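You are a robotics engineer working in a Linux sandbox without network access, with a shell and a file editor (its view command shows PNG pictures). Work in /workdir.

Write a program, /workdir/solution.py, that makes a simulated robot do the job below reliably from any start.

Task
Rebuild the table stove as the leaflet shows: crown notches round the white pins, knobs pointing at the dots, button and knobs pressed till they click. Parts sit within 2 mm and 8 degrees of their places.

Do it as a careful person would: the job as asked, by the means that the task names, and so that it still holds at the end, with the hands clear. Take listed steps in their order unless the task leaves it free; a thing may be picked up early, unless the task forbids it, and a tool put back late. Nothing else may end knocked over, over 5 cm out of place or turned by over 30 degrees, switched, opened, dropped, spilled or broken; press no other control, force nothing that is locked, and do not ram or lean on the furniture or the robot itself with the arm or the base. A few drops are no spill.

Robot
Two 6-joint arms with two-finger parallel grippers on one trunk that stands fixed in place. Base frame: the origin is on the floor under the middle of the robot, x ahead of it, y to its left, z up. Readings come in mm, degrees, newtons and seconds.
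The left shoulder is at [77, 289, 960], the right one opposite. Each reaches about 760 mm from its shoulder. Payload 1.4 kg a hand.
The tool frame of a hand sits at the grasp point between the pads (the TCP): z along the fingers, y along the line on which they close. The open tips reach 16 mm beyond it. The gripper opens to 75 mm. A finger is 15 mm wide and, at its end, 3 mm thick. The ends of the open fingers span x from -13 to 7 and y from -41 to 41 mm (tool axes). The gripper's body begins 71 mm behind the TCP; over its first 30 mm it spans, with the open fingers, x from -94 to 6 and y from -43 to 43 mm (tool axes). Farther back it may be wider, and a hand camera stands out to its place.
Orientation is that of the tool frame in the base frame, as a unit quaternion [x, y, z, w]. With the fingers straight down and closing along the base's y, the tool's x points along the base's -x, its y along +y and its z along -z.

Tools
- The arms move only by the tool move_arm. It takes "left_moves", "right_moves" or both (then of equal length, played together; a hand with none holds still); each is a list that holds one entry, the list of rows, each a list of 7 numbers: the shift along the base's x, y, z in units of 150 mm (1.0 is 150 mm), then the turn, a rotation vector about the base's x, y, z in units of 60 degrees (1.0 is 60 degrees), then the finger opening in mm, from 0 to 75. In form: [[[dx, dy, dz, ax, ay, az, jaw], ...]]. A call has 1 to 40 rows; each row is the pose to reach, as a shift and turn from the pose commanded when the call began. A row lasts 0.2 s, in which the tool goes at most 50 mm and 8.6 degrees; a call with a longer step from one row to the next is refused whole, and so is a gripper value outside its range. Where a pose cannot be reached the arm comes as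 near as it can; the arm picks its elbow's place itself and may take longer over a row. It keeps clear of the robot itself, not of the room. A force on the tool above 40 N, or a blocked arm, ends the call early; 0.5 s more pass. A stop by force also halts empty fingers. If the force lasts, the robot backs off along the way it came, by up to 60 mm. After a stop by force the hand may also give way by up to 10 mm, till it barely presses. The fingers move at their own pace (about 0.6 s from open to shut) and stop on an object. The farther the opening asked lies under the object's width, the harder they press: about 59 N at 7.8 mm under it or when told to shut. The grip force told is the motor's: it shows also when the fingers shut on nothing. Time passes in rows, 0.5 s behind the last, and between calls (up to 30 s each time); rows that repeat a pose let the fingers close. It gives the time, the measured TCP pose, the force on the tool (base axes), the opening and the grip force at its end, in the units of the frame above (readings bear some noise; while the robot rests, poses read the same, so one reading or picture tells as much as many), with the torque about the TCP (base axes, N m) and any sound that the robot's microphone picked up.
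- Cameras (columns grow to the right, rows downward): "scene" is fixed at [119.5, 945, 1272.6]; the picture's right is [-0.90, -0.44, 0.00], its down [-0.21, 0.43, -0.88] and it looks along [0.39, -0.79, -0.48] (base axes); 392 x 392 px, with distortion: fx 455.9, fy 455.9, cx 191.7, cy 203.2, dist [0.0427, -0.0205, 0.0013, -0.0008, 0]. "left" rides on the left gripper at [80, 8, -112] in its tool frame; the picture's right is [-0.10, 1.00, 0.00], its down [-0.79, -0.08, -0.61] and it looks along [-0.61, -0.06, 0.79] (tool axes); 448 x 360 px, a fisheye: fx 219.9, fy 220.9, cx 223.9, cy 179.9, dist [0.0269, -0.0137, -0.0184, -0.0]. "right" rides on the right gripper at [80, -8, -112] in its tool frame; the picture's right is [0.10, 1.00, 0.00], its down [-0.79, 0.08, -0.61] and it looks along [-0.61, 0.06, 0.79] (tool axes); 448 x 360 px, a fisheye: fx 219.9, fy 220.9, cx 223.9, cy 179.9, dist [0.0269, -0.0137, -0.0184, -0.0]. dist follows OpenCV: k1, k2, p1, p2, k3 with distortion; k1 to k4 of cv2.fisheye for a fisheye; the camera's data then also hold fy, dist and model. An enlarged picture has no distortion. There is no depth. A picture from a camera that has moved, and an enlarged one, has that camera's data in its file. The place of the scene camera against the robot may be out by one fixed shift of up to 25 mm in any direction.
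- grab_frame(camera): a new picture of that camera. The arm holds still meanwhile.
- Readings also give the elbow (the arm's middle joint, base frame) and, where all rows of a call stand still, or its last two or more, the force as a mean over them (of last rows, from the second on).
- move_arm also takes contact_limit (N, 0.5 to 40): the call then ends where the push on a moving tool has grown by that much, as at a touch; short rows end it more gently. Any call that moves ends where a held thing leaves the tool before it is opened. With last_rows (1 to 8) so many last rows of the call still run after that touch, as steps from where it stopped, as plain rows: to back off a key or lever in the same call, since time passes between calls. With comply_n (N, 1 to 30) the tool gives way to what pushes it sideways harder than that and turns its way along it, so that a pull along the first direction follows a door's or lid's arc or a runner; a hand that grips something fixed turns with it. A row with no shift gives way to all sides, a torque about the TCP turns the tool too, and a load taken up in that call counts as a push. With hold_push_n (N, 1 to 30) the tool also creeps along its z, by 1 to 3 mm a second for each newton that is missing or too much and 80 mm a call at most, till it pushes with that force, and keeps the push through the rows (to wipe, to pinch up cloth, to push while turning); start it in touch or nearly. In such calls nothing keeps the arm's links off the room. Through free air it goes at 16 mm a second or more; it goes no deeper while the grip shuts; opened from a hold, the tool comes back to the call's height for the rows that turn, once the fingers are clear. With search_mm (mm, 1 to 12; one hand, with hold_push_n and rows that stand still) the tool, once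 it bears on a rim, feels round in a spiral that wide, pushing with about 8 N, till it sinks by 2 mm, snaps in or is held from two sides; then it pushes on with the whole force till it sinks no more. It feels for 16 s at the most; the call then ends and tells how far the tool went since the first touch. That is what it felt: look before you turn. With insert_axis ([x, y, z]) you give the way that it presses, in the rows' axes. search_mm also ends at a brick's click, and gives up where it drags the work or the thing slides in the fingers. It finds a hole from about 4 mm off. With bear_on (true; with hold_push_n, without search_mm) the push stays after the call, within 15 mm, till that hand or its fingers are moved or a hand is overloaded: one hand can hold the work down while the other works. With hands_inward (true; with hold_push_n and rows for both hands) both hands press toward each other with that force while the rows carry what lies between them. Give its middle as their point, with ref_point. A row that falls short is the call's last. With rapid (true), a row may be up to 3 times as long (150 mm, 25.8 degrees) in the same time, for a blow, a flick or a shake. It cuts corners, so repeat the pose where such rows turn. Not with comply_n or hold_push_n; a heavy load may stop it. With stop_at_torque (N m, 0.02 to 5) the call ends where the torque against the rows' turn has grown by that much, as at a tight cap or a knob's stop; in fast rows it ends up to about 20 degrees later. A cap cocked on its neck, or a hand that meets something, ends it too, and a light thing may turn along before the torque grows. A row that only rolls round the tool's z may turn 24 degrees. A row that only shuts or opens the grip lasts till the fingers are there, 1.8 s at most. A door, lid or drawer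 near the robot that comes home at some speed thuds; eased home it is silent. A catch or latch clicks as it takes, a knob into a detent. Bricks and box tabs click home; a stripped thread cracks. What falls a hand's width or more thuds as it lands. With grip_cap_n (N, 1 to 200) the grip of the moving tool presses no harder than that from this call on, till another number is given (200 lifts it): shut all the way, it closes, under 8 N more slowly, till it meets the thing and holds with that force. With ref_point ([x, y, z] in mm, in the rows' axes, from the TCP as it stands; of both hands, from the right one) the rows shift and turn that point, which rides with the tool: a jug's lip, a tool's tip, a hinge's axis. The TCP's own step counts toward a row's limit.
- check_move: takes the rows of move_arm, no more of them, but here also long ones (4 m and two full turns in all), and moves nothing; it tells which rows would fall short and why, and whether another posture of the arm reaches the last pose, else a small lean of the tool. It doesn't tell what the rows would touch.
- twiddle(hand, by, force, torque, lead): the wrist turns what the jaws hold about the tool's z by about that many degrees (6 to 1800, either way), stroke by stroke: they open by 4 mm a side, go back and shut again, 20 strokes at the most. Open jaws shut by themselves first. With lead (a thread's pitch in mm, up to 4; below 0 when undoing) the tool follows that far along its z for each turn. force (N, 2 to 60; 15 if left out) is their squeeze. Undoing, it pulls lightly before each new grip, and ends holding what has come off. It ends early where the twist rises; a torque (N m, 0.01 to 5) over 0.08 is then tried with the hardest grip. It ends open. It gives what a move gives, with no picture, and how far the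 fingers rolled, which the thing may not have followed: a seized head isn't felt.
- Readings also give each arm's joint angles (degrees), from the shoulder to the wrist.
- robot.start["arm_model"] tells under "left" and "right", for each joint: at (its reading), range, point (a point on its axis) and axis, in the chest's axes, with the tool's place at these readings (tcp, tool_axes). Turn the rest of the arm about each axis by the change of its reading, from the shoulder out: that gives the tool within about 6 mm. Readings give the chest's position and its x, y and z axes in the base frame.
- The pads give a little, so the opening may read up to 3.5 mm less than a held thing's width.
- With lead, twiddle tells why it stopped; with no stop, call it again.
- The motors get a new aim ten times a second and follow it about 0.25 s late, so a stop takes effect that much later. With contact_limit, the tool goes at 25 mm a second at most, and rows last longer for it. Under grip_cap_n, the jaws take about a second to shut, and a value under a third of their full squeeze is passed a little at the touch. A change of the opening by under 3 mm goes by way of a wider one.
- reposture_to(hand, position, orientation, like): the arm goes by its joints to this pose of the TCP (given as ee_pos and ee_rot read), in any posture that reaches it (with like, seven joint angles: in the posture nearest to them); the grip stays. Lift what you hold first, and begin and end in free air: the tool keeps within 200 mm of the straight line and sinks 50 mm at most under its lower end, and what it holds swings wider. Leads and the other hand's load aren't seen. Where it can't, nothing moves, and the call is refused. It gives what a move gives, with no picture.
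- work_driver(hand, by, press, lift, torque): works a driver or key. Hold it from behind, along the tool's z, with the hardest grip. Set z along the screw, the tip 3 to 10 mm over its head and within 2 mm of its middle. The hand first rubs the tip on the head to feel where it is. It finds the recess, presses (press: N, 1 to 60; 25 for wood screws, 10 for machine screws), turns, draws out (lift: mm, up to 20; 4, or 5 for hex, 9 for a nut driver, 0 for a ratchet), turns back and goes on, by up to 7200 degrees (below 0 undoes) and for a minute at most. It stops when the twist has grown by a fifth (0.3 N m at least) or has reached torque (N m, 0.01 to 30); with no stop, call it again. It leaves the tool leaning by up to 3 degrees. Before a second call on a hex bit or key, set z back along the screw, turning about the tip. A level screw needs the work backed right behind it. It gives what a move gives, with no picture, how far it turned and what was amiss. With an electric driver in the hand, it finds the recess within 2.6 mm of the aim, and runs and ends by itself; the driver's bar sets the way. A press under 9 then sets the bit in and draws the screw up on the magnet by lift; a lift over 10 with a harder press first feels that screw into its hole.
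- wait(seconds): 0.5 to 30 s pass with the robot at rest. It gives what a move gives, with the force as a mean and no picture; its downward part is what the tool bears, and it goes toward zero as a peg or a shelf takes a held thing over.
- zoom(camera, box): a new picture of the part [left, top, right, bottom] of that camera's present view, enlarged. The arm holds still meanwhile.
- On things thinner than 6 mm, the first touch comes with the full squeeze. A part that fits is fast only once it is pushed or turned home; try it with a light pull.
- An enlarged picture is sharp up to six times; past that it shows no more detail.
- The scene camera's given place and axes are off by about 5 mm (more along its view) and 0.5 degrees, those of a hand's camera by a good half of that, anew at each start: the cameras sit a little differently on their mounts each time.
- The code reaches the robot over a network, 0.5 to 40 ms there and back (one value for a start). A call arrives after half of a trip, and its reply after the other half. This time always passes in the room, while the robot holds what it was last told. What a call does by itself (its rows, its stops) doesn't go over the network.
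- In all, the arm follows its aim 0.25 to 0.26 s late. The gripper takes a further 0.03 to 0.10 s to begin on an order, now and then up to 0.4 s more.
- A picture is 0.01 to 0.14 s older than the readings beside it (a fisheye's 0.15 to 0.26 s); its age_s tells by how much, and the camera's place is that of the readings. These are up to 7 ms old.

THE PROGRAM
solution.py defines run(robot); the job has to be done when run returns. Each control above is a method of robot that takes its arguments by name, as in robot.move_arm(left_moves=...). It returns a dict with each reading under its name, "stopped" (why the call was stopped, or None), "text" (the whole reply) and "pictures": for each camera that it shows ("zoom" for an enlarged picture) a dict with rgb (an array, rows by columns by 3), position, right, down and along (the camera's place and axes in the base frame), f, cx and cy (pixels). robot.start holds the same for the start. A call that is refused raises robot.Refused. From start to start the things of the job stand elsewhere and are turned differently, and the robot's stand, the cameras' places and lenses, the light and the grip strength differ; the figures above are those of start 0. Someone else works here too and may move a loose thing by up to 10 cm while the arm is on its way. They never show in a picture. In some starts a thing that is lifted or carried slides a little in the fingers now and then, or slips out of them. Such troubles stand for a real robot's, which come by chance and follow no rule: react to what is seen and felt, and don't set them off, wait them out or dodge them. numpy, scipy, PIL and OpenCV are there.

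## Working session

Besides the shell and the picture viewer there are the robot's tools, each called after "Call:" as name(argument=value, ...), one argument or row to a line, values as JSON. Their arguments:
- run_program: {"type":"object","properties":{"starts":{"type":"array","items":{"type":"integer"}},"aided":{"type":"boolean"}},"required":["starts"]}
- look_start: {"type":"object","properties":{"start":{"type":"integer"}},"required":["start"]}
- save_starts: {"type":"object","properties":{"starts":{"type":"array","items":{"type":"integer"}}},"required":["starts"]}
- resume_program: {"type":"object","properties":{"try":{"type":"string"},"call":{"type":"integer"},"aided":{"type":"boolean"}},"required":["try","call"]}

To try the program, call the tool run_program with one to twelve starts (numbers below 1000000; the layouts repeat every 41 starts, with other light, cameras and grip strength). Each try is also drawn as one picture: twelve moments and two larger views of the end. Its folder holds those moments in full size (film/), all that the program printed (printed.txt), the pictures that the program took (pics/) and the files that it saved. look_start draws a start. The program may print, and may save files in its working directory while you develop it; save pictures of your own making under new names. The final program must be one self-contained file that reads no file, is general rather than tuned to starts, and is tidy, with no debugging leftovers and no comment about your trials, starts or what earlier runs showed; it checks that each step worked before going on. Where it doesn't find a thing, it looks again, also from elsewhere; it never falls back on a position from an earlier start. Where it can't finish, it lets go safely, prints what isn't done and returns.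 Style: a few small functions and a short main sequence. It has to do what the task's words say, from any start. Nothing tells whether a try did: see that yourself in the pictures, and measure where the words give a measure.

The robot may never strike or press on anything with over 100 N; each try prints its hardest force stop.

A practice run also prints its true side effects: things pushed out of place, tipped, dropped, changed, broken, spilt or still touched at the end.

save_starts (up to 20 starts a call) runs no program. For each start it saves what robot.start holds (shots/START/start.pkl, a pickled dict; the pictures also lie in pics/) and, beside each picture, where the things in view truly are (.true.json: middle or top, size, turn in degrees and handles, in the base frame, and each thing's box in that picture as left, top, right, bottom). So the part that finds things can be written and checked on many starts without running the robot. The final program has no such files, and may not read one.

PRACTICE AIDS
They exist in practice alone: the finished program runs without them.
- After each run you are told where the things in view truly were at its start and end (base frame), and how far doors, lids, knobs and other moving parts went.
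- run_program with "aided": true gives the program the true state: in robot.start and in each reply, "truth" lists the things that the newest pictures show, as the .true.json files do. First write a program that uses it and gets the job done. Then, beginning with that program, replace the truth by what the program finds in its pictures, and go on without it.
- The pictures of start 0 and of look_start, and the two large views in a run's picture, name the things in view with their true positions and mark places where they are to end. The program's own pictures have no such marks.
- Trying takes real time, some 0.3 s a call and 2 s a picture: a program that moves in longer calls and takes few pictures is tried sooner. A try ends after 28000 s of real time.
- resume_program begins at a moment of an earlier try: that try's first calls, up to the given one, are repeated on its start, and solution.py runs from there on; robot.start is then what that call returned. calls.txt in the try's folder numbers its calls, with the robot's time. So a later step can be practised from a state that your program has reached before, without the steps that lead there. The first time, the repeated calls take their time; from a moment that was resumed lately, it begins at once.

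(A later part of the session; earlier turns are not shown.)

```bash
cd /workdir && cat src/s8_bench.py
```

```text
# ---------------------------------------------------------------- what stands where

@dataclass(eq=False)
class Seat:
    kind: Kind
    pose: np.ndarray    # in the stove's frame
    depth: float        # how far the part sinks from its first touch


@dataclass(eq=False)
class Part:
    kind: Kind
    pose: np.ndarray
    seat: Seat = None

    @property
    def middle(self):
        return apply(self.pose, self.kind.shape.middle)


def seats_of(stove, large_side):
    """The seats in the leaflet's order; within a step the farthest comes first."""
    burners = large_side * BURNER_Y, -large_side * BURNER_Y
    steps = [[Seat(kind, shift(0, y, height), depth) for kind, y in zip(kinds, burners)]
             for kinds, height, depth in ((CROWNS, 1.85, 12), (RINGS, 23, 4.5), (CAPS, 28.6, 5.5), ([SUPPORT] * 2, 0.2, 5))]
    steps.append([Seat(kind, shift(STEM_X, y, 1), 10) for kind, y in ((BUTTON, 0), (KNOB, BURNER_Y), (KNOB, -BURNER_Y))])
    return [seat for step in steps for seat in sorted(step, key=lambda seat: -(stove @ seat.pose)[0, 3])]


class Bench:
    """All that is known of the table. Only one arm works at a time; the other is parked."""

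    def __init__(self, arms, stove, large_side):
        self.arms, self.stove, self.large_side = arms, stove, large_side
        self.home, self.seats = apply(stove, STOVE_MIDDLE), seats_of(stove, large_side)
        self.boards, self.pegs, self.parts, self.mishaps = [], [], [], []
        self.working, self.lost, self.doubted = None, [], False
        self.lookouts = {arm: lookouts(arm, self.terrain(), 20000) for arm in arms}

    def fitted(self, seats):
        return [part for seat in seats for part in self.parts if part.seat is seat]

    def empty_seats(self):
        return [seat for seat in self.seats if not self.fitted([seat])]

    def fitted_over(self, seat):
        """The parts of later steps on the same burner."""
        return self.fitted(other for other in self.seats[self.seats.index(seat) + 1:] if norm((other.pose - seat.pose)[:2]) < 1)

    def loose(self, kind):
        return [part for part in self.parts if part.kind is kind and not part.seat]

    def in_the_way(self, seat):
        """The loose parts that lie on the stove at a seat, the highest first."""
        parts = [part for part in self.parts if not part.seat and part.middle[2] > STOVE_TOP
                 and norm((part.middle - (self.stove @ seat.pose)[:3, 3])[:2]) < part.kind.shape.radius + seat.kind.shape.radius]
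        return sorted(parts, key=lambda part: -apply(part.pose, part.kind.shape.points)[:, 2].max())

    def forget(self, part):
        self.parts.remove(part)
        self.lost.append(part)

    def missing(self):
        return [kind for kind in KINDS if sum(part.kind is kind for part in self.parts) < kind.count]

    def built(self):
        """Shape and pose, in the stove's frame, of the stove and of all that is fitted to it."""
        return [(STOVE_SHAPES[self.large_side], np.eye(4))] + [(part.kind.shape, part.seat.pose) for part in self.parts if part.seat]

    def ground(self):
        """The heights of the flat tops on which a part can lie."""
        return Terrain(self.boards + [apply(self.stove, STOVE_BOX)]).heights

    def terrain(self, without=None, floor=TABLE):
        things = [(shape, self.stove @ pose) for shape, pose in self.built()]
        things += [(part.kind.shape, part.pose) for part in self.parts if not part.seat and part is not without]
        hulls = [apply(pose, hull) for shape, pose in things for hull in shape.hulls]
        room = surroundings(*self.home[:2], parts=[(*part.pose[:2, 3], part.kind.shape.radius) for part in self.parts if not part.seat])
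        return Terrain(hulls + self.pegs + room + [apply(self.stove, GAS_INLET)], np.maximum(self.ground(), floor))

    def use(self, arm):
        if self.working not in (None, arm):
            park(self.working, self.terrain(floor=830))
        self.working = arm


# ---------------------------------------------------------------- finding the parts

def sight(arm, tools, spots, terrain):
    """For each tool pose, which of the spots its camera shows well: near, steeply, past the fingers and unhidden."""
    cameras = tools @ arm.lens
    x, y, z = np.moveaxis(apply(inv(cameras), spots), -1, 0)
    i, j = np.nonzero((abs(x) < 0.66 * z) & (y < -0.15 * z) & (y > -0.85 * z))
    eyes = cameras[i, :3, 3]
    good = (norm(eyes - spots[j], axis=1) < np.minimum(430, (eyes - spots[j])[:, 2] / 0.7)) & unhidden(spots[j], eyes, terrain)
    shown = np.zeros(x.shape, np.float32)
    shown[i[good], j[good]] = 1
    return shown


def unhidden(spots, eye, terrain):
    return np.all([terrain.depth(spots + part * (eye - spots), 2) < 0 for part in (0, 0.05, 0.1, 0.17, 0.27, 0.4, 0.6)], 0)


def flatten(view, places, terrain):
    """The picture's colours at the cells of the map, and which cells it shows."""
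    pixels = view.project(places).astype(np.float32)
    shown = cv2.remap(view.clear, pixels, None, cv2.INTER_NEAREST) > 0
    shown[shown] = unhidden(places[shown] + [0, 0, 1], view.eye, terrain)
    return cv2.remap(view.colours, pixels, None, cv2.INTER_LINEAR, borderMode=cv2.BORDER_REPLICATE), shown


def cell_offsets(count):
    """The cells round a middle one, in mm, as complex numbers."""
    return 2 * (np.arange(-count, count + 1)[:, None] + 1j * np.arange(-count, count + 1))


def likeness(kinds, colours, shown):
    """For each kind, how much there is round each cell of a circle of edges and of a patch of its colour."""
    dx, dy = (cv2.Sobel(colours, -1, *order) / (8 * np.sqrt(colours + 8)) for order in ((0, 1), (1, 0)))
    edges = np.square(dx + 1j * dy).sum(2) * shown
    edges /= abs(edges) + 0.25
    layers = []
    for kind in kinds:
        radius = 64 if kind is SUPPORT else kind.width / 2
        z = cell_offsets(int(0.6 * radius) + 8)
        ring = np.exp(2j * np.angle(z) - 0.5 * ((abs(z) - radius) / min(1 + 0.08 * radius, 3.5)) ** 2)
        rounds = (cv2.filter2D(edges.real, -1, ring.real) + cv2.filter2D(edges.imag, -1, ring.imag)) / abs(ring).sum()
        inside, around = abs(abs(z) - radius) < 5 if kind is SUPPORT else abs(z) < radius, abs(abs(z) - 1.2 * radius - 10) < 4
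        patch = cv2.filter2D(tint(colours, kind.colour) * shown, -1, inside / inside.sum() - around / around.sum())
        layers.append(rounds * (1 if kind in CROWNS else np.clip(0.3 + 4 * patch, 0.3, 1)) + patch)
    return np.array(layers, np.float32)


def scan(bench, area):
    """Photographs an area of the map from above, with postures that vary from call to call."""
    terrain, places = bench.terrain(), Terrain.places(bench.ground() + 12)
    beside_stove = area & (terrain.widened[16] > places[..., 2] + 30) & (terrain.widened[16] < STOVE_TOP + 1)
    spots = np.vstack([places[::step, ::step][cells[::step, ::step]] for step, cells in ((15, area), (6, beside_stove))])
    spots, views = spots[terrain.depth(spots, 6) < 0], []
    for arm in sorted(bench.arms, key=lambda arm: arm is not bench.working):
        chosen = RANDOM.permutation(len(bench.lookouts[arm][0]))[:4000]
        joints, tools = (array[chosen] for array in bench.lookouts[arm])
        shown = sight(arm, tools, spots, terrain)
        wanted = np.where((spots[:, 1] * arm.foot[1] > 0) | (arm is not bench.working and bool(views)), 1, 0.1)
        while (shown @ wanted).max() >= min(4, 0.1 * len(spots) + 1):
            best = (shown @ wanted * (1 - abs(joints - arm.joints).max(1) / 600)).argmax()
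            bench.use(arm)
            arm.travel(tools[best], bench.terrain(floor=830))
            views.append(arm.look(np.vstack([spots[shown[best] > 0] + corner for corner in block(-30, 30, -30, 30, 0)])))
            left = shown[best] == 0
            spots, shown, wanted = spots[left], shown[:, left], wanted[left]
    return views


def find_boards(bench, views):
    """Puts the two wooden boards, with the pegs of the wider one, on the map."""
    wood, nearness = np.zeros((2,) + Terrain.SIZE, np.float32)
    terrain, places, z = bench.terrain(), Terrain.places(BOARD), cell_offsets(100)
    for view in views:
        colours, shown = flatten(view, places, terrain)
        near = shown * (view.eye[2] - BOARD) / norm(places - view.eye, axis=2) ** 2
        redness = np.clip(25 * (colours[..., 0] - colours[..., 1]) / (colours[..., 0] + colours[..., 1] + 10), -1, 1)
        wood, nearness = np.where(near > nearness, redness, wood), np.maximum(near, nearness)
    for x, y, pegs in ((145, 110, ((76, 19), (-76, 14))), (160, 85, ())):
        matches = []
        for yaw in range(-14, 15):
            turned = z * np.exp(-1j * np.radians(yaw))
            outside = np.maximum(abs(turned.real) - x, abs(turned.imag) - y)
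            match = cv2.filter2D(wood, -1, np.clip(-outside / 2, -1, 1) * (abs(outside) < 24), borderType=cv2.BORDER_CONSTANT)
            matches.append((match.max(), shift(*places.reshape(-1, 3)[match.argmax()]) @ turn("z", yaw)))
        pose = max(matches, key=lambda match: match[0])[1]
        bench.boards.append(apply(pose, block(-x, x, -y, y, 0)))
        bench.pegs += [apply(pose, circle(0, offset, 7.5, radius)) for offset, radius in pegs]
        cv2.fillConvexPoly(wood, Terrain.cells(bench.boards[-1])[:, ::-1].copy(), 0)


def laid(kind, poses):
    """The poses, shifted so that the part's middle is over the origin and its lowest point at no height."""
    x, y, _ = np.moveaxis(apply(poses, kind.shape.middle), -1, 0)
    return shift(-x, -y, -apply(poses, kind.shape.points)[..., 2].min(-1)) @ poses


def attitudes(kind, rest):
    """The ways in which a part may lie at about this lean."""
    tilts = [(0, 1), (8, 6)] if kind is SUPPORT else [(0, 36)] if rest == 90 else [(0, 1), (11, 6), (21, 11), (31, 15)]
    return laid(kind, np.array([turn("z", way) @ turn("y", rest + tilt) @ turn("z", spin - way) for tilt, count in tilts
                                for way in np.arange(count) * 360 / count
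                                for spin in np.arange(0, 90 if kind is SUPPORT else 1, 7.5)]))


def best_fit(view, kind, poses, play):
    """The best fit of a part that lies within play of one of these poses. In doubt it is taken to lie level."""
    def merit(fit):
        return fit.score - 0.1 * (slant(fit.pose) > 4)

    def fitted(pose):
        tilt = 1.5 if slant(pose) < 4 else 6
        return close_in(view, kind.shape, pose, (tilt, tilt, kind.spin_leeway, 6, 6, 4))

    ranked, fits = search(view, kind.shape, poses, play), []
    for pose in [pose for pose in ranked[8:] if slant(pose) < 4][:1] + ranked[:8]:
        fits.append(fitted(pose))
        if merit(fits[-1]) > 0.78:
            break
    best = max(fits, key=merit)
    return max(best, fitted(best.pose), key=merit)


def steadied(view, kind, fit, axis=None):
    """The fit, drawn as far as the picture allows toward an axis that is near its own; by default, a level one."""
    own, middle = fit.pose[:3, 2], apply(fit.pose, kind.shape.middle)
    axis = unit(own * ([1, 1, 0] if abs(own[2]) < 0.7 else [0, 0, 1])) if axis is None else axis
    if own @ axis < cos(9):
        return fit
    expected = from_twist(np.r_[np.degrees(np.cross(own, axis)), middle]) @ shift(*-middle) @ fit.pose
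    return refine(view, kind.shape, fit.pose, (3, 2, 2, 2), (1, 1, kind.spin_leeway, 5, 5, 5), expected)


def facing(view, kind, pose):
    """The cosine of the angle between a part's axis and the way to the camera."""
    return unit(apply(inv(pose), view.eye) - kind.shape.middle)[2]


def headed(view, kind, fit, least):
    """The fit, turned to where the picture shows the part's notch or pointer, if it shows that clearly enough."""
    pose, clarity = spun(view, kind.shape, fit.pose) if kind.turns == 1 and lean(fit.pose) < 120 else (None, -1)
    return refine(view, kind.shape, pose, (4, 3, 2, 2), (1, 1, 5, 5, 5, 5)) if clarity >= least else fit


def right_side_up(view, kind, fit):
    """A cap has the same outline from both sides. Upside down, it shows a dark ring at the foot of its spigot."""
    if kind not in CAPS or abs(facing(view, kind, fit.pose)) < cos(55):
        return fit
    upright, over = sorted((fit.pose, fit.pose @ shift(0, 0, 15.5) @ turn("y", 180)), key=lean)
    rings = np.array([circle(0, 0, z, kind.width / 2 - inset) for inset, z in ((14, 0), (10, 5.45), (4, 5.5))])
    pixels = view.project(apply(over, rings.reshape(-1, 3))).reshape(3, -1, 2).astype(np.float32)
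    inside, foot, outside = cv2.remap(view.tones.mean(2), pixels, None, cv2.INTER_LINEAR) + 3
    shown = view.shows(pixels[1]) & ~kind.shape.hidden(rings[1], apply(inv(over), view.eye))
    darker = (np.minimum(inside, outside) > 1.25 * foot)[shown]
    return replace(fit, pose=over if 2 * darker.sum() > len(darker) else upright)


def hulls_of(kind, pose):
    """Convex pieces of a part, without the open ring of a pan support."""
    return [apply(pose, hull) for hull in kind.shape.hulls[:-1 if kind is SUPPORT else None]]


def colour_share(view, kind, pose):
    """How much of what the picture shows of a part has the part's colour."""
    colours = view.colours[(view.silhouette(hulls_of(kind, pose)) & view.clear) > 0]
    return tint(colours, kind.colour).sum() / (len(colours) + 1)


def belief(view, kind, fit):
    """A fit's score, with a bonus where the picture has the part's colour there."""
    return fit.score + 0.4 * (0.6 if kind is SUPPORT else min(colour_share(view, kind, fit.pose), 0.7))


def hide_by_stove(bench, view, point):
    """Leaves out of a picture what the stove may hide of things that lie below its top."""
    if point[2] < STOVE_TOP - 20:
        view.cover([apply(bench.stove, STOVE_BOX)])


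def resting(bench, kind, pose, way=(0, 0, 1)):
    """A level part's pose, slid along a way till it rests on the ground, if that is near."""
    points = apply(pose, kind.shape.points)
    sunk = (bench.ground()[tuple(Terrain.cells(points).T)] - points[:, 2]).max()
    return shift(*np.multiply(way, sunk / way[2])) @ pose if -8 < sunk < 17 and slant(pose) < 3 else pose


def identify(bench, view, spot, kinds):
    """The kinds and fits of new parts that a picture may show near a spot, or on what stands there."""
    top, found = min(bench.terrain().widened[6][tuple(Terrain.cells(spot))], spot[2] + 45), []
    hide_by_stove(bench, view, spot)
    for kind, height in product(kinds, [spot[2], top][:1 + (top > spot[2] + 15)]):
        for rest in kind.rests:
            fit = best_fit(view, kind, shift(*spot[:2], height) @ attitudes(kind, rest), 26)
            fit = right_side_up(view, kind, headed(view, kind, steadied(view, kind, fit), 0))
            middle, lowest = apply(fit.pose, kind.shape.middle), apply(fit.pose, kind.shape.points)[:, 2].min()
            new = all(norm(part.middle - middle) > 17 for part in bench.parts if alike(part.kind, kind))
            if new and fit.seen > 0.55 and spot[2] - 16 < lowest < top + 16 and belief(view, kind, fit) > 0.75:
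                found.append((kind, replace(fit, pose=resting(bench, kind, fit.pose, view.eye - middle))))
    return found


def alike(one, other):
    return one.colour == other.colour and (one is SUPPORT) == (other is SUPPORT)


def go_over(bench, spot, avoid=(), aslant=False):
    """Takes a camera to where it has a good view of a spot, if possible not near the eyes to avoid."""
    options, terrain = [], bench.terrain()
    for arm in bench.arms:
        joints, tools = bench.lookouts[arm]
        eyes = (tools @ arm.lens)[:, :3, 3]
        costs = view_costs(arm, tools, spot, 250, aslant) + abs(joints - arm.joints).max(1) / 30 + 3 * (arm is not bench.working)
        costs += 20 * ~unhidden(spot + [0, 0, 25], eyes, terrain) + sum(8 * np.exp(-(norm(eyes - eye, axis=1) / 100) ** 2) for eye in avoid)
        options.append((costs.min(), arm, tools[costs.argmin()]))
    _, arm, tool = min(options, key=lambda option: option[0])
    bench.use(arm)
    arm.travel(tool, bench.terrain(floor=830))
    return arm


def close_up(bench, spot, radius, avoid=()):
    return go_over(bench, spot, avoid).look(np.vstack([circle(*spot + [0, 0, z], radius) for z in (0, 0.5 * radius)]))


def inspect(bench, spot, like):
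    """Takes a close look, or two if in doubt, at a spot on the ground for a missing part. Whether there is one."""
    def merit(candidate):
        return (candidate[1].score - 0.4) * candidate[1].count ** 0.5 * (0.8 if lean(candidate[1].pose) > 50 else 1)

    kinds, radius = [kind for kind in bench.missing() if alike(kind, like)], 95 if like is SUPPORT else 52
    view = close_up(bench, spot, radius)
    found = identify(bench, view, spot, kinds)
    if found and max(found, key=merit)[1].score < 0.6:
        found += identify(bench, close_up(bench, spot, radius, [view.eye]), spot, kinds)
    if found:
        kind, fit = max(found, key=merit)
        bench.parts.append(Part(kind, fit.pose))
    return bool(found)


def gather(bench, views, area):
    """Inspects the likeliest things in these pictures, till no part is missing or too many looks were in vain."""
    ground, terrain, kinds, in_vain = bench.ground(), bench.terrain(), bench.missing(), 0
    places, merits = Terrain.places(ground), np.zeros((len(kinds),) + Terrain.SIZE, np.float32)
    for view in views:
        merits = np.maximum(merits, likeness(kinds, *flatten(view, places + [0, 0, 14], terrain)))
    merits *= area * np.where(terrain.heights > ground + 1, 0.6, 1)
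    while merits.max() > 0.33 and in_vain < 7:
        k, i, j = np.unravel_index(merits.argmax(), merits.shape)
        in_vain += not inspect(bench, places[i, j], kinds[k])
        merits[[alike(kind, kinds[k]) for kind in kinds]] *= norm(places[..., :2] - places[i, j, :2], axis=2) > 20
        merits[[kind not in bench.missing() for kind in kinds]] = 0
        merits[[kind is not SUPPORT for kind in kinds]] *= np.where(bench.terrain().widened[6] > terrain.widened[6], 0.3, 1)


def table_area(bench, middle=None):
    """The cells in which a part may lie: on the table and within reach, and near the middle if one is given."""
    places = Terrain.places(0)
    x, y, _ = np.moveaxis(places, -1, 0)
    area = (x > bench.home[0] - 260) & (y < 730) & (np.hypot(x - 60, abs(y) - 300) < 750)
    return area if middle is None else area & (np.hypot(x - middle[0], y - middle[1]) < 150)


def survey(bench):
    area = table_area(bench) & (bench.ground() < STOVE_TOP)
    views = scan(bench, area)
    find_boards(bench, views)
    gather(bench, views, area)
    if bench.missing():
        gather(bench, scan(bench, area), area)


def look_all_over(bench, kind):
    for area in [table_area(bench)] * 2:
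        if kind in bench.missing():
            gather(bench, scan(bench, area), area)


def look_for_lost(bench):
    """Searches for each lost part where it was last, and then round there."""
    while bench.lost:
        part = bench.lost.pop()
        spot = np.r_[part.middle[:2], bench.ground()[tuple(Terrain.cells(part.middle))]]
        if part.kind in bench.missing():
            inspect(bench, spot, part.kind)
        if part.kind in bench.missing():
            gather(bench, scan(bench, table_area(bench, spot)), table_area(bench, spot))
```

```bash
cd /workdir && cat src/s9a_plan.py
```

```text
# ---------------------------------------------------------------- choosing grips and stops

AZIMUTHS, TILTS = np.arange(5, 360, 10), np.arange(-180, 180, 5)
NEVER = 1000.0


@dataclass
class Leg:
    """One move of a part: to its "seat", to a "stop" where it can be gripped better, or to "turn" it over there."""
    cost: float
    way: str = None
    arm: Arm = None
    part: Part = None
    grip: np.ndarray = None     # the tool's pose in the part's frame
    goal: np.ndarray = None
    stove: np.ndarray = None    # the stove's pose as this arm has last seen it
    held: np.ndarray = None     # the part's pose in the tool frame, from the grip till the fingers open


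def grips(kind):
    """Tool poses in a part's frame, by azimuth, variant and tilt.

    A pan support is held deep between the pads, at its near or its far corner. Any other part is held across its middle
    or, for more reach, with the very fingertips and a little more tilt.
    """
    variants = [(60.5, 0), (-60.5, 0)] if kind is SUPPORT else [(0, 0), (-5, 0), (-5, 2), (-5, 3.5)]
    offsets, extra = np.array(variants, float).T[..., None] * (1 if kind is SUPPORT else np.sign(TILTS))
    waists = np.where(abs(TILTS) > 90, min(kind.waist, kind.shape.height - 7), kind.waist) + abs(extra)
    return turn("z", AZIMUTHS[:, None, None]) @ shift(offsets, 0, waists) @ turn("y", 180 - TILTS - extra) @ inv(shift(*kind.pinch))


def opening(kind):
    return kind.width + (16 if kind is SUPPORT else 10)


def hover(kind):
    return 80 if kind is SUPPORT else 55


def obliqueness(tools):
    """How far from the vertical the camera looks at the fingertips."""
    return lean(tools @ turn("y", 148))


def clearance_costs(bench, tools, gaps, terrain):
    """What poses of the hand cost: for coming near things, for leaning, for a blocked view, and for mishaps there."""
    tips = apply(tools, np.vstack([hand_points(gap)[:14] for gap in gaps]))
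    rest = apply(tools, hand_points(max(gaps))[14:])
    costs = np.square(2 * np.clip(terrain.depth(tips, 2).max(-1) + 1.5, 0, None)) + 0.4 * np.clip(terrain.depth(tips, 6).max(-1), 0, 30)
    costs += np.square(np.clip(terrain.depth(rest, 6).max(-1) + 6, 0, None)) + 0.1 * np.clip(terrain.depth(rest, 16).max(-1) + 15, 0, 30)
    costs += np.square((180 - lean(tools)) / 35) + 2 * (obliqueness(tools) / 75) ** 4
    costs += 8 * ~unhidden(apply(tools, [10, 0, 3]), apply(tools, EYE), terrain)
    for tool in bench.mishaps:
        costs += 5 * np.exp(-np.square((tools - tool)[..., :3, :] / [0.5, 0.5, 0.5, 30]).sum((-1, -2)))
    return np.where(costs < 40, costs, NEVER)


def reach_costs(arm, kind, tools):
    leeway, room = np.minimum(arm.leeway(tools), arm.leeway(raised(tools, hover(kind)))), arm.room(tools)
    return np.where((leeway > 1.5) & (room > -9), 6 * np.exp(-np.maximum(leeway, 0) / 5) + 15 * np.exp(-room / 8), NEVER)


def grip_costs(bench, kind, pose, terrain, variants=4):
    """What the grips of the first few variants cost on a part at this pose, by arm and by grip."""
    tools = pose @ grips(kind)[:, :variants]
    downward, costs = lean(tools) > 97, np.full((2,) + tools.shape[:3], NEVER, np.float32)
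    costs[:, downward] = (clearance_costs(bench, tools[downward], (kind.width, opening(kind)), terrain)
                          + [reach_costs(arm, kind, tools[downward]) for arm in bench.arms])
    return costs


def handicap(kind):
    """What a grip costs by itself."""
    return NEVER * (AZIMUTHS[:, None, None] % 90 != 45) if kind is SUPPORT else np.array([[0], [3], [4], [6]])


def by_spin(costs):
    """Grip costs by arm, by a turn of the part about its axis in steps of 10 degrees, and by grip."""
    return np.stack([np.roll(costs, -steps, 1) for steps in range(36)], 1)


def free_spots(bench, kind, terrain):
    """Some places, well apart, where the ground is flat and clear for a part."""
    ground, room = bench.ground(), disc(kind.shape.radius + 9)
    flat = cv2.dilate(terrain.heights, room) - cv2.erode(ground, room) < 1
    places = Terrain.places(ground)[::10, ::10][flat[::10, ::10]]
    places = places[(places[:, 0] > bench.boards[0][:, 0].min()) & (places[:, 0] < 620) & (places[:, 1] > -380) & (places[:, 1] < 560)]
    spots = []
    for place in sorted(places, key=lambda place: np.hypot(place[0] - 330, place[1])):
        if all(norm(place - spot) > 38 + 0.12 * abs(place[1]) for spot in spots):
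            spots.append(place)
    return spots[:40]


def stops(bench, kind, terrain):
    """Free spots, each with what the grips cost on a part that stands there."""
    return [(shift(*spot), grip_costs(bench, kind, shift(*spot), terrain, 1 + (kind is SUPPORT)))
            for spot in free_spots(bench, kind, terrain)]


def toppling(kind, rest):
    """What it costs to let a part go so that it topples to this lean: by the tool's tilt, and by the grip's."""
    off = abs((TILTS[:, None] - TILTS - rest + 180) % 360 - 180) / (30 if 90 in kind.rests and kind not in RINGS else 65)
    return np.where(off <= 1, 8 * off ** 2, NEVER)


def turn_over(bench, part, start, places):
    """The first leg of the cheapest way to get a part upright, by setting it down in other attitudes."""
    kind, hands = part.kind, np.array([costs[:, :, 0] for _, costs in places])     # by spot, arm, azimuth and tilt
    rests = (0,) if kind in RINGS else kind.rests + (-90,) * (90 in kind.rests)
    falls = np.array([toppling(kind, rest) for rest in rests])
    later = np.full((len(rests), len(places), 1, 36, 1), NEVER)
    later[0] = hands.min((1, 2, 3), keepdims=True) / 2
    for _ in range(3):
        puts = hands + later
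        onward = (puts.min((1, 3))[..., None] + falls[:, None]).min((0, 2))        # by arm and the grip's tilt
        for r, rest in enumerate(rests[1:], 1):
            picks = hands + np.roll(onward, rest // 5, 1)[:, None]
            later[r] = picks.min((1, 2, 3) if rest == 180 else (1, 3), keepdims=True) + 8
    totals = start + onward[:, None, None]
    k, *grip = np.unravel_index(totals.argmin(), totals.shape)
    ends = puts[:, :, k] + falls[:, None, None, :, grip[2]]
    r, spot, azimuth, tilt = np.unravel_index(ends.argmin(), ends.shape)
    leaning = TILTS[tilt] - TILTS[grip[2]]
    ahead = kind.width / 2 * (1 - cos(leaning - rests[r])) * np.sign(sin(rests[r] - leaning))
    goal = turn("z", AZIMUTHS[azimuth]) @ shift(ahead, 0, 0) @ laid(kind, turn("y", -leaning) @ turn("z", -AZIMUTHS[grip[0]]))
    return Leg(totals.min() + 10, "turn", bench.arms[k], part, grips(kind)[tuple(grip)], places[spot][0] @ goal)


def plan(bench, part, seat):
    """The first leg of the cheapest way to bring a part to its seat or, if there is none, off the stove."""
    kind, terrain = part.kind, bench.terrain(without=part)
    start = grip_costs(bench, kind, resting(bench, kind, part.pose), terrain) + handicap(kind)
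    if lean(part.pose) > 50:
        return turn_over(bench, part, start, stops(bench, kind, terrain))

    def leg(way, goal, costs):
        totals = start[:, None] + costs
        k, steps, *grip = np.unravel_index(totals.argmin(), totals.shape)
        return Leg(totals.min(), way, bench.arms[k], part, grips(kind)[tuple(grip)], goal @ turn("z", 10 * steps))

    if not seat:
        return cheapest(leg("stop", pose, by_spin(costs)) for pose, costs in stops(bench, kind, terrain) if pose[2, 3] < STOVE_TOP)
    seated = by_spin(grip_costs(bench, kind, bench.stove @ seat.pose, terrain) + 6 * (obliqueness(grips(kind)) / 70) ** 8)
    seated += NEVER * (np.arange(36) * kind.turns % 36 > 0)[:, None, None, None]
    last = seated.min(1, keepdims=True) + handicap(kind)
    legs = [leg("seat", bench.stove @ seat.pose, seated)]
    if legs[0].cost > start.min() + last.min() + 4:
        for pose, costs in stops(bench, kind, terrain):
            costs = by_spin(costs)
            legs.append(leg("stop", pose, costs + 3 + (costs + last).min((0, 2, 3, 4), keepdims=True)))
    return cheapest(legs)


def cheapest(legs):
    return min(legs, key=lambda leg: leg.cost)
```

```bash
cd /workdir && cat src/s9b_act.py; cat dev/dbg0.py
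```

```text
# ---------------------------------------------------------------- measuring from close by

def outline(kind, pose, margin):
    """Points round a part, for aiming the camera."""
    return apply(pose, np.vstack([circle(0, 0, z, kind.shape.radius + margin) for z in (-margin / 2, kind.shape.height + margin / 2)]))


def matched(pose, like, turns=0):
    """The pose, turned about its axis by steps of a full turn / turns, or freely, to lie nearest to another."""
    step = 360 / turns if turns else 1e-6
    return pose @ turn("z", step * np.round(heading(inv(pose) @ like) / step))


def track(view, kind, pose, play, axis=None):
    """Fits a part that should lie within play of a pose, and level unless its axis is given."""
    leeway = (4, 4, kind.spin_leeway, 3, 3, 3)
    fit = closest(refine(view, kind.shape, pose, (4, 3, 2, 2), leeway), close_in(view, kind.shape, pose, leeway))
    if fit.score < 0.72:
        tilts = from_twist(np.array([(a, b, 0, 0, 0, 0) for a in (0, -9, 9) for b in (0, -9, 9)], float))
        fit = closest(fit, best_fit(view, kind, pose @ tilts, play))
    fit.pose = matched(fit.pose, pose, kind.turns * (kind.turns > 1))
    fit = steadied(view, kind, fit, axis)
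    fit = right_side_up(view, kind, fit) if axis is None else fit
    return headed(view, kind, fit, 0.2) if facing(view, kind, fit.pose) > cos(55) else fit


def measure_loose(bench, arm, part):
    """Measures a part that lies before the hand."""
    view = arm.look(outline(part.kind, part.pose, 14))
    hide_by_stove(bench, view, part.middle)
    for other in bench.parts:
        if not other.seat and norm(other.pose[:3, 3] - view.eye) < norm(part.pose[:3, 3] - view.eye) - 20:
            view.cover(hulls_of(other.kind, other.pose))
    fit = track(view, part.kind, part.pose, 14)
    if belief(view, part.kind, fit) < 0.7:
        raise Mishap(f"the {part.kind.name} is not where it lay")
    part.pose = fit.pose


def holds(arm, kind):
    return arm.jaw == 0 and max(0.5 * kind.shape.height * (kind is not SUPPORT), 1.2) < arm.gap < kind.width + 12


def swung(leg, degrees):
    """A held part's poses in the tool frame, should it swing between the pads by these angles."""
    pinch = shift(*leg.part.kind.pinch)
    return pinch @ turn("y", degrees) @ inv(pinch) @ leg.held


def measure_held(leg):
    """Measures how a part lies in the fingers."""
    arm, kind = leg.arm, leg.part.kind
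    if not holds(arm, kind):
        raise Dropped
    view = arm.look(outline(kind, arm.tool @ leg.held, 6))
    pose = arm.tool @ leg.held
    fit = track(view, kind, pose, 6, pose[:3, 2])
    if fit.score < 0.5:
        likeliest = best_fit(view, kind, arm.tool @ swung(leg, np.arange(-60, 61, 10)), 10).pose
        fit = closest(fit, track(view, kind, likeliest, 3, pose[:3, 2]))
    if fit.score < 0.3:
        raise Mishap(f"the {kind.name} can't be made out in the fingers")
    leg.held = inv(arm.tool) @ fit.pose


def seat_seen(bench, leg, seat, pose):
    """Measures the stove round a seat, the part being at this pose. Returns where the part has to go."""
    view = leg.arm.look(apply(bench.stove @ seat.pose, circle(0, 0, 0, 110)))
    view.cover(hulls_of(seat.kind, pose))
    shape, fits = Assembly(bench.built(), seat.pose[:3, 3], 220), []
    for play in (0, 3, 6, 12) if leg.stove is not None else (3, 0, 6, 12):
        guess = bench.stove if leg.stove is None else leg.stove
        guess = search(view, shape, guess[None], play)[0] if play else guess
        fits.append(close_in(view, shape, guess, (0.7, 0.7, 1, 4, 4, 3), bench.stove))
        if fits[-1].score > 0.6:
            break
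    if closest(*fits).score < 0.3:
        raise Mishap("the stove is not where it stood")
    leg.stove = closest(*fits).pose
    return leg.stove @ inv(bench.stove) @ leg.goal


def misplacement(bench, leg):
    """A fitted part's tilt and turn against its seat, its shift across and along the camera's view, and its fit's doubt."""
    kind, view = leg.part.kind, leg.arm.look(outline(leg.part.kind, leg.part.pose, 12))
    fit = track(view, kind, leg.part.pose, 8)
    goal = seat_seen(bench, leg, leg.part.seat, fit.pose)
    turned = to_twist(inv(goal) @ matched(fit.pose, goal, kind.turns))
    off, ray = apply(fit.pose, kind.shape.middle) - apply(goal, kind.shape.middle), unit(view.eye - goal[:3, 3])
    return np.array([norm(turned[:2]), abs(turned[2]), norm(np.cross(off, ray)), abs(off @ ray), 1 - fit.score])


def sits_right(bench, leg):
    return (misplacement(bench, leg) < (6, 5.5, 2.4, 4.5, 0.7)).all()


# ---------------------------------------------------------------- looking the stove over

def find_stove_again(bench):
    """Looks for the stove from above, in case it was pushed."""
    shape, eyes = Assembly(bench.built(), np.zeros(3), 300), []
    for _ in range(2):
        view = close_up(bench, bench.stove[:3, 3], 300, eyes)
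        poses = search(view, shape, bench.stove @ turn("z", np.arange(-24, 25, 1.5)), 120)[:3]
        fit = closest(*(close_in(view, shape, pose, (0.7, 0.7, 2, 5, 5, 3)) for pose in [bench.stove, *poses]))
        if fit.score > 0.4:
            if apart(fit.pose, bench.stove)[0] > 5 or apart(fit.pose, bench.stove)[1] > 1.5:
                bench.stove = shift(*fit.pose[:2, 3], STOVE_TOP) @ turn("z", heading(fit.pose))
            break
        eyes.append(view.eye)
    for part in bench.fitted(bench.seats):
        part.pose = bench.stove @ part.seat.pose


def shows_under(arm, ring, cap):
    """Whether the brass of a flame ring shows under its cap."""
    view = arm.look(outline(cap.kind, cap.pose, 12))
    pose = track(view, cap.kind, cap.pose, 8).pose
    view.cover(hulls_of(cap.kind, pose))
    return colour_share(view, ring.kind, pose @ inv(cap.seat.pose) @ ring.seat.pose) > 0.15


def still_fitted(bench, part):
    """Whether a part is on its seat. If a first look says no, two from other sides must say yes. What is covered is trusted."""
    caps, eyes = [other for other in bench.fitted_over(part.seat) if other.kind in CAPS], []

    def looks_right():
        arm = go_over(bench, part.middle, eyes, aslant=True)
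        eyes.append(apply(arm.tool, EYE))
        return shows_under(arm, part, caps[0]) if caps else sits_right(bench, Leg(0, arm=arm, part=part, goal=part.pose))

    covered = bench.in_the_way(part.seat) or (part.kind in CROWNS and bench.fitted_over(part.seat))
    return bool(covered) or looks_right() or (looks_right() and looks_right())


def review(bench):
    """Checks the stove and all that is fitted to it. A part that has come off is fitted anew, and so is all above it."""
    find_stove_again(bench)
    look_for_lost(bench)
    for part in bench.fitted(bench.seats[::-1]):
        if not still_fitted(bench, part):
            print(f"The {part.kind.name} has come off its seat.")
            for other in bench.fitted_over(part.seat):
                other.seat = None
            bench.forget(part)
            look_for_lost(bench)
    bench.doubted = False


# ---------------------------------------------------------------- picking up and setting down

def backed_off(tool, distance):
    """The tool's pose drawn back, as steeply as the plane between its fingers allows."""
    return shift(*distance * unit(np.array([0, 0, 1]) - tool[2, 1] * tool[:3, 1])) @ tool


def lower(arm, target):
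    """Slides gently to the target, till it is there or something holds the hand up. Returns by how much it fell short."""
    for _ in range(4):
        before = arm.tool[2, 3] - target[2, 3]
        touched = arm.slide(target, 4, contact_limit=16)["stopped"]
        short = arm.tool[2, 3] - target[2, 3]
        if apart(arm.tool, target)[0] < 0.9 or short > max(1.5, before - 0.5) or (short > 4.5 and not touched):
            break
    return short


def let_go(leg, distance):
    """Opens the fingers and draws the hand back."""
    arm, part = leg.arm, leg.part
    if leg.held is not None:
        part.pose, leg.held = arm.tool @ leg.held, None
    arm.set_jaw(max(opening(part.kind), arm.gap + 8 * (arm.jaw == 0)), 2)
    arm.slide(backed_off(arm.tool, distance))


def hidden_by_base(part, tool):
    """How far the tool has to go ahead till the robot's base no longer hides a part from its camera."""
    front, side, top = ROBOT_BASE[0].max(0)
    eye, edge = apply(tool, EYE), part.middle - [min(part.kind.shape.radius, 30) + 6, 0, 0]
    share = (eye[2] - top) / (eye[2] - edge[2])
    x, y, _ = eye + share * (edge - eye)
    return np.clip((front - x) / (1 - share), 0, 70) if 0 < share < 1 and abs(y) < side + 20 else 0


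def approach(bench, leg):
    """Brings the open fingers just over a part, measuring it on the way. False if it lies otherwise than planned."""
    arm, part, planned = leg.arm, leg.part, leg.part.pose

    def over(distance):
        return backed_off(part.pose @ leg.grip, distance)

    bench.use(arm)
    arm.jaw, ahead = opening(part.kind), hidden_by_base(part, over(hover(part.kind)))
    if not arm.travel(shift(ahead, 0, ahead) @ over(hover(part.kind)), bench.terrain()):
        raise Mishap(f"the hand didn't get to the {part.kind.name}")
    measure_loose(bench, arm, part)
    distance, turned = apart(part.pose, planned)
    if distance > 9 or turned > 7:
        return False
    if ahead:
        arm.settle(over(hover(part.kind)))
    if lower(arm, over(24)) > 4:
        raise Mishap(f"the hand didn't get down to the {part.kind.name}")
    if part.kind is not SUPPORT and not hidden_by_base(part, arm.tool):
        measure_loose(bench, arm, part)
    lower(arm, over(21))
    return apart(part.pose, planned)[1] < 15


def pick(leg):
    """Grips and lifts the part under the fingers."""
    arm, part, kind = leg.arm, leg.part, leg.part.kind
    if lower(arm, part.pose @ leg.grip) < min(5, 0.75 * (kind.shape.height - kind.waist)):
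        arm.set_jaw(0)
    if not holds(arm, kind):
        raise Mishap(f"the fingers missed the {kind.name}")
    leg.held = inv(arm.tool) @ part.pose
    arm.slide(raised(arm.tool, hover(kind)))
    if not holds(arm, kind):
        raise Dropped


def carry(bench, leg, height):
    """Takes a held part to some height over its goal, and measures it there."""
    load = apply(swung(leg, [-12, 0, 12]), leg.part.kind.shape.points[::7])
    arrived = leg.arm.travel(raised(leg.goal, height) @ inv(leg.held), bench.terrain(without=leg.part), load)
    measure_held(leg)
    if not arrived:
        raise Mishap(f"the hand didn't get there with the {leg.part.kind.name}")


def set_down(leg):
    """Lowers a held part till it bears on the ground at its goal."""
    leg.arm.settle(raised(leg.goal, 8) @ inv(leg.held))
    leg.arm.slide(raised(leg.goal, -4) @ inv(leg.held), 3)


def put_back(bench, leg, origin):
    """Takes a part that is still held to where it came from."""
    leg.goal = origin
    leg.arm.slide(raised(leg.arm.tool, 30))
    with suppress(*MISHAPS):
        carry(bench, leg, 45)
    if holds(leg.arm, leg.part.kind):
        set_down(leg)


# ---------------------------------------------------------------- fitting parts to the stove

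def aim(bench, leg, seat):
    """Brings a held part right over its seat; it is set level before it comes near. Returns the tool's pose for the seated part."""
    arm = leg.arm
    for _ in range(6):
        target = seat_seen(bench, leg, seat, arm.tool @ leg.held) @ inv(leg.held)
        aside, (distance, turned) = norm((arm.tool - target)[:2, 3]), apart(arm.tool, raised(target, seat.depth + 4))
        if arm.leeway(target) < -1:
            raise Mishap(f"the {seat.kind.name} has turned too far in the fingers")
        arm.settle(raised(target, seat.depth + (4 if turned < 5 else hover(seat.kind) - 30)), 8, 0.5)
        if aside < 1.2 and distance < 4 and turned < 2:
            break
        measure_held(leg)
    if turned >= 5:
        raise Mishap(f"the {seat.kind.name} keeps turning in the fingers")
    return target


def insert(arm, target, seat):
    """Lowers a part by 9 mm from the rim of its seat; where it catches, tries all round. Returns at which try it went in."""
    above = arm.aim
    for count, (x, y, _) in enumerate(np.vstack([np.zeros(3), circle(0, 0, 0, 1.7)[::3], circle(0, 0, 0, 3.2)[1::2]]), 1):
        if x or y:
            arm.settle(shift(x, y, seat.depth + 3) @ target, 4, 0.6)
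        arm.slide(shift(x, y, seat.depth - 9) @ target, 2.5)
        if arm.tool[2, 3] - target[2, 3] < max(seat.depth - 3.3, 1.8):
            return count
        arm.play(np.array([above] * 2))
    return None


def press(arm, target, seat):
    """Pushes an inserted part home, a knob or the button till it snaps in, and eases off. Whether that worked."""
    flush, snaps = raised(arm.aim, 9 - seat.depth), seat.kind in (KNOB, BUTTON)

    def home():
        return "snap" in arm.sounds or "click" in arm.sounds if snaps else arm.tool[2, 3] - target[2, 3] < 2.2

    for beyond in (6, 11, 18, 26) if snaps else (4, 9):
        if not home():
            arm.play(raised(flush, np.linspace((arm.aim - flush)[2, 3], -beyond, 5)[[1, 2, 3, 4, 4]]))
    done = home()
    arm.play(raised(flush, np.full(2, -2)))
    return done


def fit_part(bench, leg, seat):
    """Sets a held part into its seat and checks it there."""
    arm, part = leg.arm, leg.part
    for _ in range(2):
        target, arm.sounds = aim(bench, leg, seat), ""
        tries = insert(arm, target, seat)
        bench.doubted |= part.kind in CAPS and tries != 1
        if tries and press(arm, target, seat):
            break
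        arm.slide(raised(target, seat.depth + 25))
        measure_held(leg)
    else:
        raise Mishap(f"the {part.kind.name} doesn't go in")
    let_go(leg, hover(part.kind))
    part.seat = seat
    bench.doubted |= not sits_right(bench, leg) or not bench.empty_seats()


def move(bench, leg, seat):
    """Carries out a leg. After a mishap the hand is empty, and the part has to be looked for anew."""
    part, tried = leg.part, [leg.part.pose @ leg.grip]
    try:
        if not approach(bench, leg):
            return
        origin = part.pose
        pick(leg)
        tried.append(leg.goal @ leg.grip)
        carry(bench, leg, hover(part.kind) + (seat.depth - 30 if leg.way == "seat" else -10))
        if leg.way == "seat":
            return fit_part(bench, leg, seat)
        set_down(leg)
        let_go(leg, hover(part.kind))
        if leg.way == "turn":
            bench.forget(part)
    except MISHAPS as mishap:
        bench.mishaps.append(tried[0 if isinstance(mishap, Dropped) else -1])
        bench.doubted |= len(tried) > 1 or part.middle[2] > STOVE_TOP
        with suppress(*MISHAPS):
            if holds(leg.arm, part.kind):
                put_back(bench, leg, origin)
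        bench.forget(part)
        let_go(leg, 25)
        raise


def advance(bench, seat):
    """Carries out the next leg toward filling a seat; what lies in the way goes first. False if no part is found for it."""
    look_for_lost(bench)
    look_all_over(bench, seat.kind)
    parts = bench.in_the_way(seat)
    if parts:
        leg = plan(bench, parts[0], seat if len(parts) == 1 and parts[0].kind is seat.kind else None)
    elif bench.loose(seat.kind):
        leg = cheapest(plan(bench, part, seat) for part in bench.loose(seat.kind))
    else:
        return False
    if leg.cost >= NEVER:
        bench.forget(leg.part)
        raise Mishap(f"no grip was found for the {leg.part.kind.name}")
    move(bench, leg, seat)
    return True


def rebuild(bench):
    """Fills the seats in their order, by as many legs and new tries as it takes, and looks the result over."""
    tries = Counter()
    while (bench.empty_seats() or bench.doubted) and max(tries.values(), default=0) < 24:
        seat = next(iter(bench.empty_seats()), None)
        tries[seat] += 1
        try:
            if bench.doubted:
                review(bench)
            elif not advance(bench, seat):
                break
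        except MISHAPS as mishap:
            print("Trying again:", mishap)


def run(robot):
    arms = [Arm(robot, "left"), Arm(robot, "right")]
    try:
        bench = Bench(arms, *study_stove(arms))
        survey(bench)
        rebuild(bench)
        bench.use(None)
        undone = [seat.kind.name for seat in bench.empty_seats()] + ["the last check"] * bench.doubted
        print("Not done: " + ", ".join(undone) if undone else "The stove is rebuilt.")
    except MISHAPS as mishap:
        print("The stove is not rebuilt:", mishap)


# ---- development hooks
import pickle, time, traceback, os, re
np.set_printoptions(precision=2, suppress=True, linewidth=170)
LOG=[]; MOVES=[]; T0=time.time(); LAST={}; CALLS=[0]; BENCH=[]; VIEW=[]
ALL=open('all.txt','w'); say=print
def P(*a): say('%4d %4.0f'%(CALLS[0],LAST.get('clock',0)),*a,file=ALL,flush=True)
def print(*a):
    P(*a)
    if not str(a[0]).startswith('  '): say(CALLS[0],*a)
def wrap(name,owner=None):
    def deco(f):
        old=getattr(owner,name) if owner else globals()[name]
        new=lambda *a,**k:f(old,*a,**k)
        setattr(owner,name,new) if owner else globals().__setitem__(name,new)
    return deco
class Spy:
    def __init__(s,r): s.r=r; s.start=r.start; s.Refused=r.Refused
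    def __getattr__(s,n):
        def f(**k):
            o=getattr(s.r,n)(**k); CALLS[0]+=1; LAST.update(o); return o
        return f
@wrap('look',Arm)
def _(old,self,points):
    v=old(self,points); v.n=len(LOG); v.tool=self.tool
    LOG.append(dict(kind='look',side=self.side,rgb=v.rgb,f=v.focal,c=v.centre,pose=v.pose.copy(),reading=self.reading.copy(),gap=self.gap,flaws=self.flaws.copy(),mount=self.mount,tool=self.tool,tag=traceback.extract_stack()[-3].name,fits=[],call=CALLS[0],white=self.white.copy(),truth=LAST.get('truth'))); VIEW[:]=[v]; return v
def extra(r): return ' | '.join(l for l in r['text'].split('\n') if l.strip() and not l.startswith(('left_','right_','chest','clock','left joints','right joints')))[:230]
@wrap('note',Arm)
def _(old,self,reply):
    old(self,reply); self.force=np.array(reply[self.side+'_contact_force'])
@wrap('play',Arm)
def _(old,self,readings,**o):
    try: r=old(self,readings,**o)
    except Mishap as m: P('  move raised',m,'z %.1f'%self.tool[2,3],'gap',self.gap,extra(LAST)); raise
    d=apart(self.reading,readings[-1]); x=extra(r); MOVES.append(dict(call=CALLS[0],side=self.side,stack=[f.name for f in traceback.extract_stack() if f.name not in ('_','<lambda>')][-4:],cmd=readings[-1],aim=self.aim,reading=self.reading,tool=self.tool,F=self.force,gap=self.gap,stopped=r['stopped']))
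    if r['stopped'] or d[0]>12 or 'hold_push_n' in o or re.search('reach|short|sound|click|thud|heard',x): P('  move',self.side[0],{k:v for k,v in o.items() if k!='insert_axis'},np.array(d),'z %.1f'%self.tool[2,3],'F',self.force,x)
    return r
@wrap('find_stove')
def _(old,view,sides=(1,-1)):
    r=old(view,sides)
    if not r: P('no stove in',view.n)
    return r
def note(view,kind,fit): LOG[view.n]['fits'].append((kind.name,fit.pose,fit.score))
@wrap('track')
def _(old,view,kind,pose,play,*k):
    f=old(view,kind,pose,play,*k); LOG[view.n]['prior']=pose; note(view,kind,f); P('  v%d'%view.n,LOG[view.n]['tag'],'%.2f'%f.score,to_twist(inv(pose)@f.pose).round(1)); return f
@wrap('close_in')
def _(old,view,shape,*a):
    f=old(view,shape,*a)
    if isinstance(shape,Assembly): view.stoves=getattr(view,'stoves',[])+[f]
    return f
@wrap('seat_seen')
def _(old,bench,leg,seat,pose):
    try: return old(bench,leg,seat,pose)
    finally:
        view=VIEW[0]; f=max(view.stoves,key=lambda f:f.score); LOG[view.n]['fits'].append(('stove',f.pose,f.score))
        LOG[view.n].update(part=(seat.kind.name,pose),built=[(p.kind.name,p.seat.pose) for p in bench.parts if p.seat],large=bench.large_side,seat=seat.pose,stove=bench.stove)
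        P('  v%d'%view.n,'stove %.2f'%f.score,to_twist(inv(bench.stove@seat.pose)@f.pose@seat.pose).round(1))
@wrap('identify')
def _(old,bench,view,spot,kinds):
    LOG[view.n].update(spot=spot,kinds=[k.name for k in kinds],state=snapshot(bench)); r=old(bench,view,spot,kinds)
    for k,f in sorted(r,key=lambda c:c[1].score): note(view,k,f)
    P('v%d'%view.n,spot.round(),*(['%s %.2f %s tilt %.0f;'%(k.name,f.score,f.pose[:3,3].round(),lean(f.pose)) for k,f in r] or ['nothing'])); return r
@wrap('move')
def _(old,bench,leg,seat):
    P('LEG',leg.way,leg.part.kind.name,leg.arm.side,'cost %.1f tilt %.0f off %.0f'%(leg.cost,180-lean(leg.grip),norm(apply(leg.grip,leg.part.kind.pinch)[:2])),leg.part.pose[:3,3].round(),'->',leg.goal[:3,3].round()); old(bench,leg,seat)
@wrap('pick')
def _(old,leg):
    try: old(leg)
    finally:
        if leg.held is not None: P('  gap %.1f'%leg.arm.gap,'off',to_twist(leg.grip@leg.held).round(1))
@wrap('misplacement')
def _(old,bench,leg):
    m=old(bench,leg); P('  seated?',leg.part.kind.name,(m/(6,5.5,2.4,4.5,.7)).round(2)); return m
@wrap('colour_share')
def _(old,view,kind,pose):
    c=old(view,kind,pose)
    if traceback.extract_stack()[-3].name=='shows_under': P('  brass %.2f'%c,'px',((view.silhouette(hulls_of(kind,pose))&view.clear)>0).sum(),'facing %.2f'%facing(view,kind,pose))
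    return c
@wrap('review')
def _(old,bench):
    P('REVIEW'); s=bench.stove; old(bench); P('  reviewed',to_twist(inv(s)@bench.stove).round(1))
@wrap('scan')
def _(old,bench,area):
    LOG.append(snapshot(bench)); v=old(bench,area); P('scan',len(v),'views',[k.name for k in bench.missing()][:3]); return v
@wrap('press')
def _(old,arm,target,seat):
    n=CALLS[0]; r=old(arm,target,seat); P('  press',r,'calls',CALLS[0]-n,(arm.tool-target)[:3,3].round(1),'F',arm.force); return r
@wrap('lower')
def _(old,arm,target,*a):
    s=old(arm,target,*a)
    if abs(s)>1.2: P('  lower short %.1f'%s,(arm.tool-target)[:2,3].round(1),'F',arm.force)
    return s
@wrap('insert')
def _(old,arm,target,seat):
    n=CALLS[0]; r=old(arm,target,seat); P('  insert',r,'calls',CALLS[0]-n,(arm.tool-target)[:3,3].round(1),'F',arm.force); return r
def snapshot(b):
    ar=[dict(white=a.white,flaws=a.flaws,jaw=a.jaw,aim=a.aim,mount=a.mount,fisheye={k:(v if k!='rgb' else np.zeros((360,448,0))) for k,v in a.fisheye.items()}) for a in b.arms]
    return dict(kind='state',call=CALLS[0],arms=ar,stove=b.stove,home=b.home,large=b.large_side,boards=list(b.boards),pegs=list(b.pegs),working=b.arms.index(b.working) if b.working else None,
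                parts=[(p.kind.name,p.pose,p.seat.pose if p.seat else None) for p in b.parts])
def restore(robot,st):
    arms=[]
    for side,d in zip(('left','right'),st['arms']):
        a=Arm.__new__(Arm); a.robot,a.side=robot,side; a.foot=np.array([60.,300. if side=='left' else -300.,960.]); a.white=np.ones(3); a.__dict__.update(d); a.sounds=''; arms.append(a)
        if robot: a.note(robot.start)
        else: a.reading=a.aim; a.gap=a.jaw
    b=Bench(arms,st['stove'],st['large']); b.home,b.boards,b.pegs=st['home'],st['boards'],st['pegs']; b.working=None if st['working'] is None else arms[st['working']]
    K={k.name:k for k in KINDS}; seats=b.seats
    b.parts=[Part(K[n],p,None if s is None else min((t for t in seats if t.kind is K[n]),key=lambda t:norm(t.pose-s))) for n,p,s in st['parts']]
    return b
@wrap('plan')
def _(old,bench,part,seat):
    LOG.append(snapshot(bench)); return old(bench,part,seat)
@wrap('survey')
def _(old,bench):
    P('stove',bench.home.round(1),'%.1f'%heading(bench.stove),bench.large_side,'c',[a.flaws[16:].round() for a in bench.arms]); old(bench)
@wrap('run')
def _(old,robot):
    robot=Spy(robot)
    try:
        old(robot)
    except Exception: print(traceback.format_exc()[-900:])
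    finally:
        pickle.dump(LOG,open('log.pkl','wb')); pickle.dump(MOVES,open('moves.pkl','wb')); print('END calls',CALLS[0],'pics',sum(e['kind']=='look' for e in LOG),'real %.0f cpu %.0f'%(time.time()-T0,time.process_time()))
```

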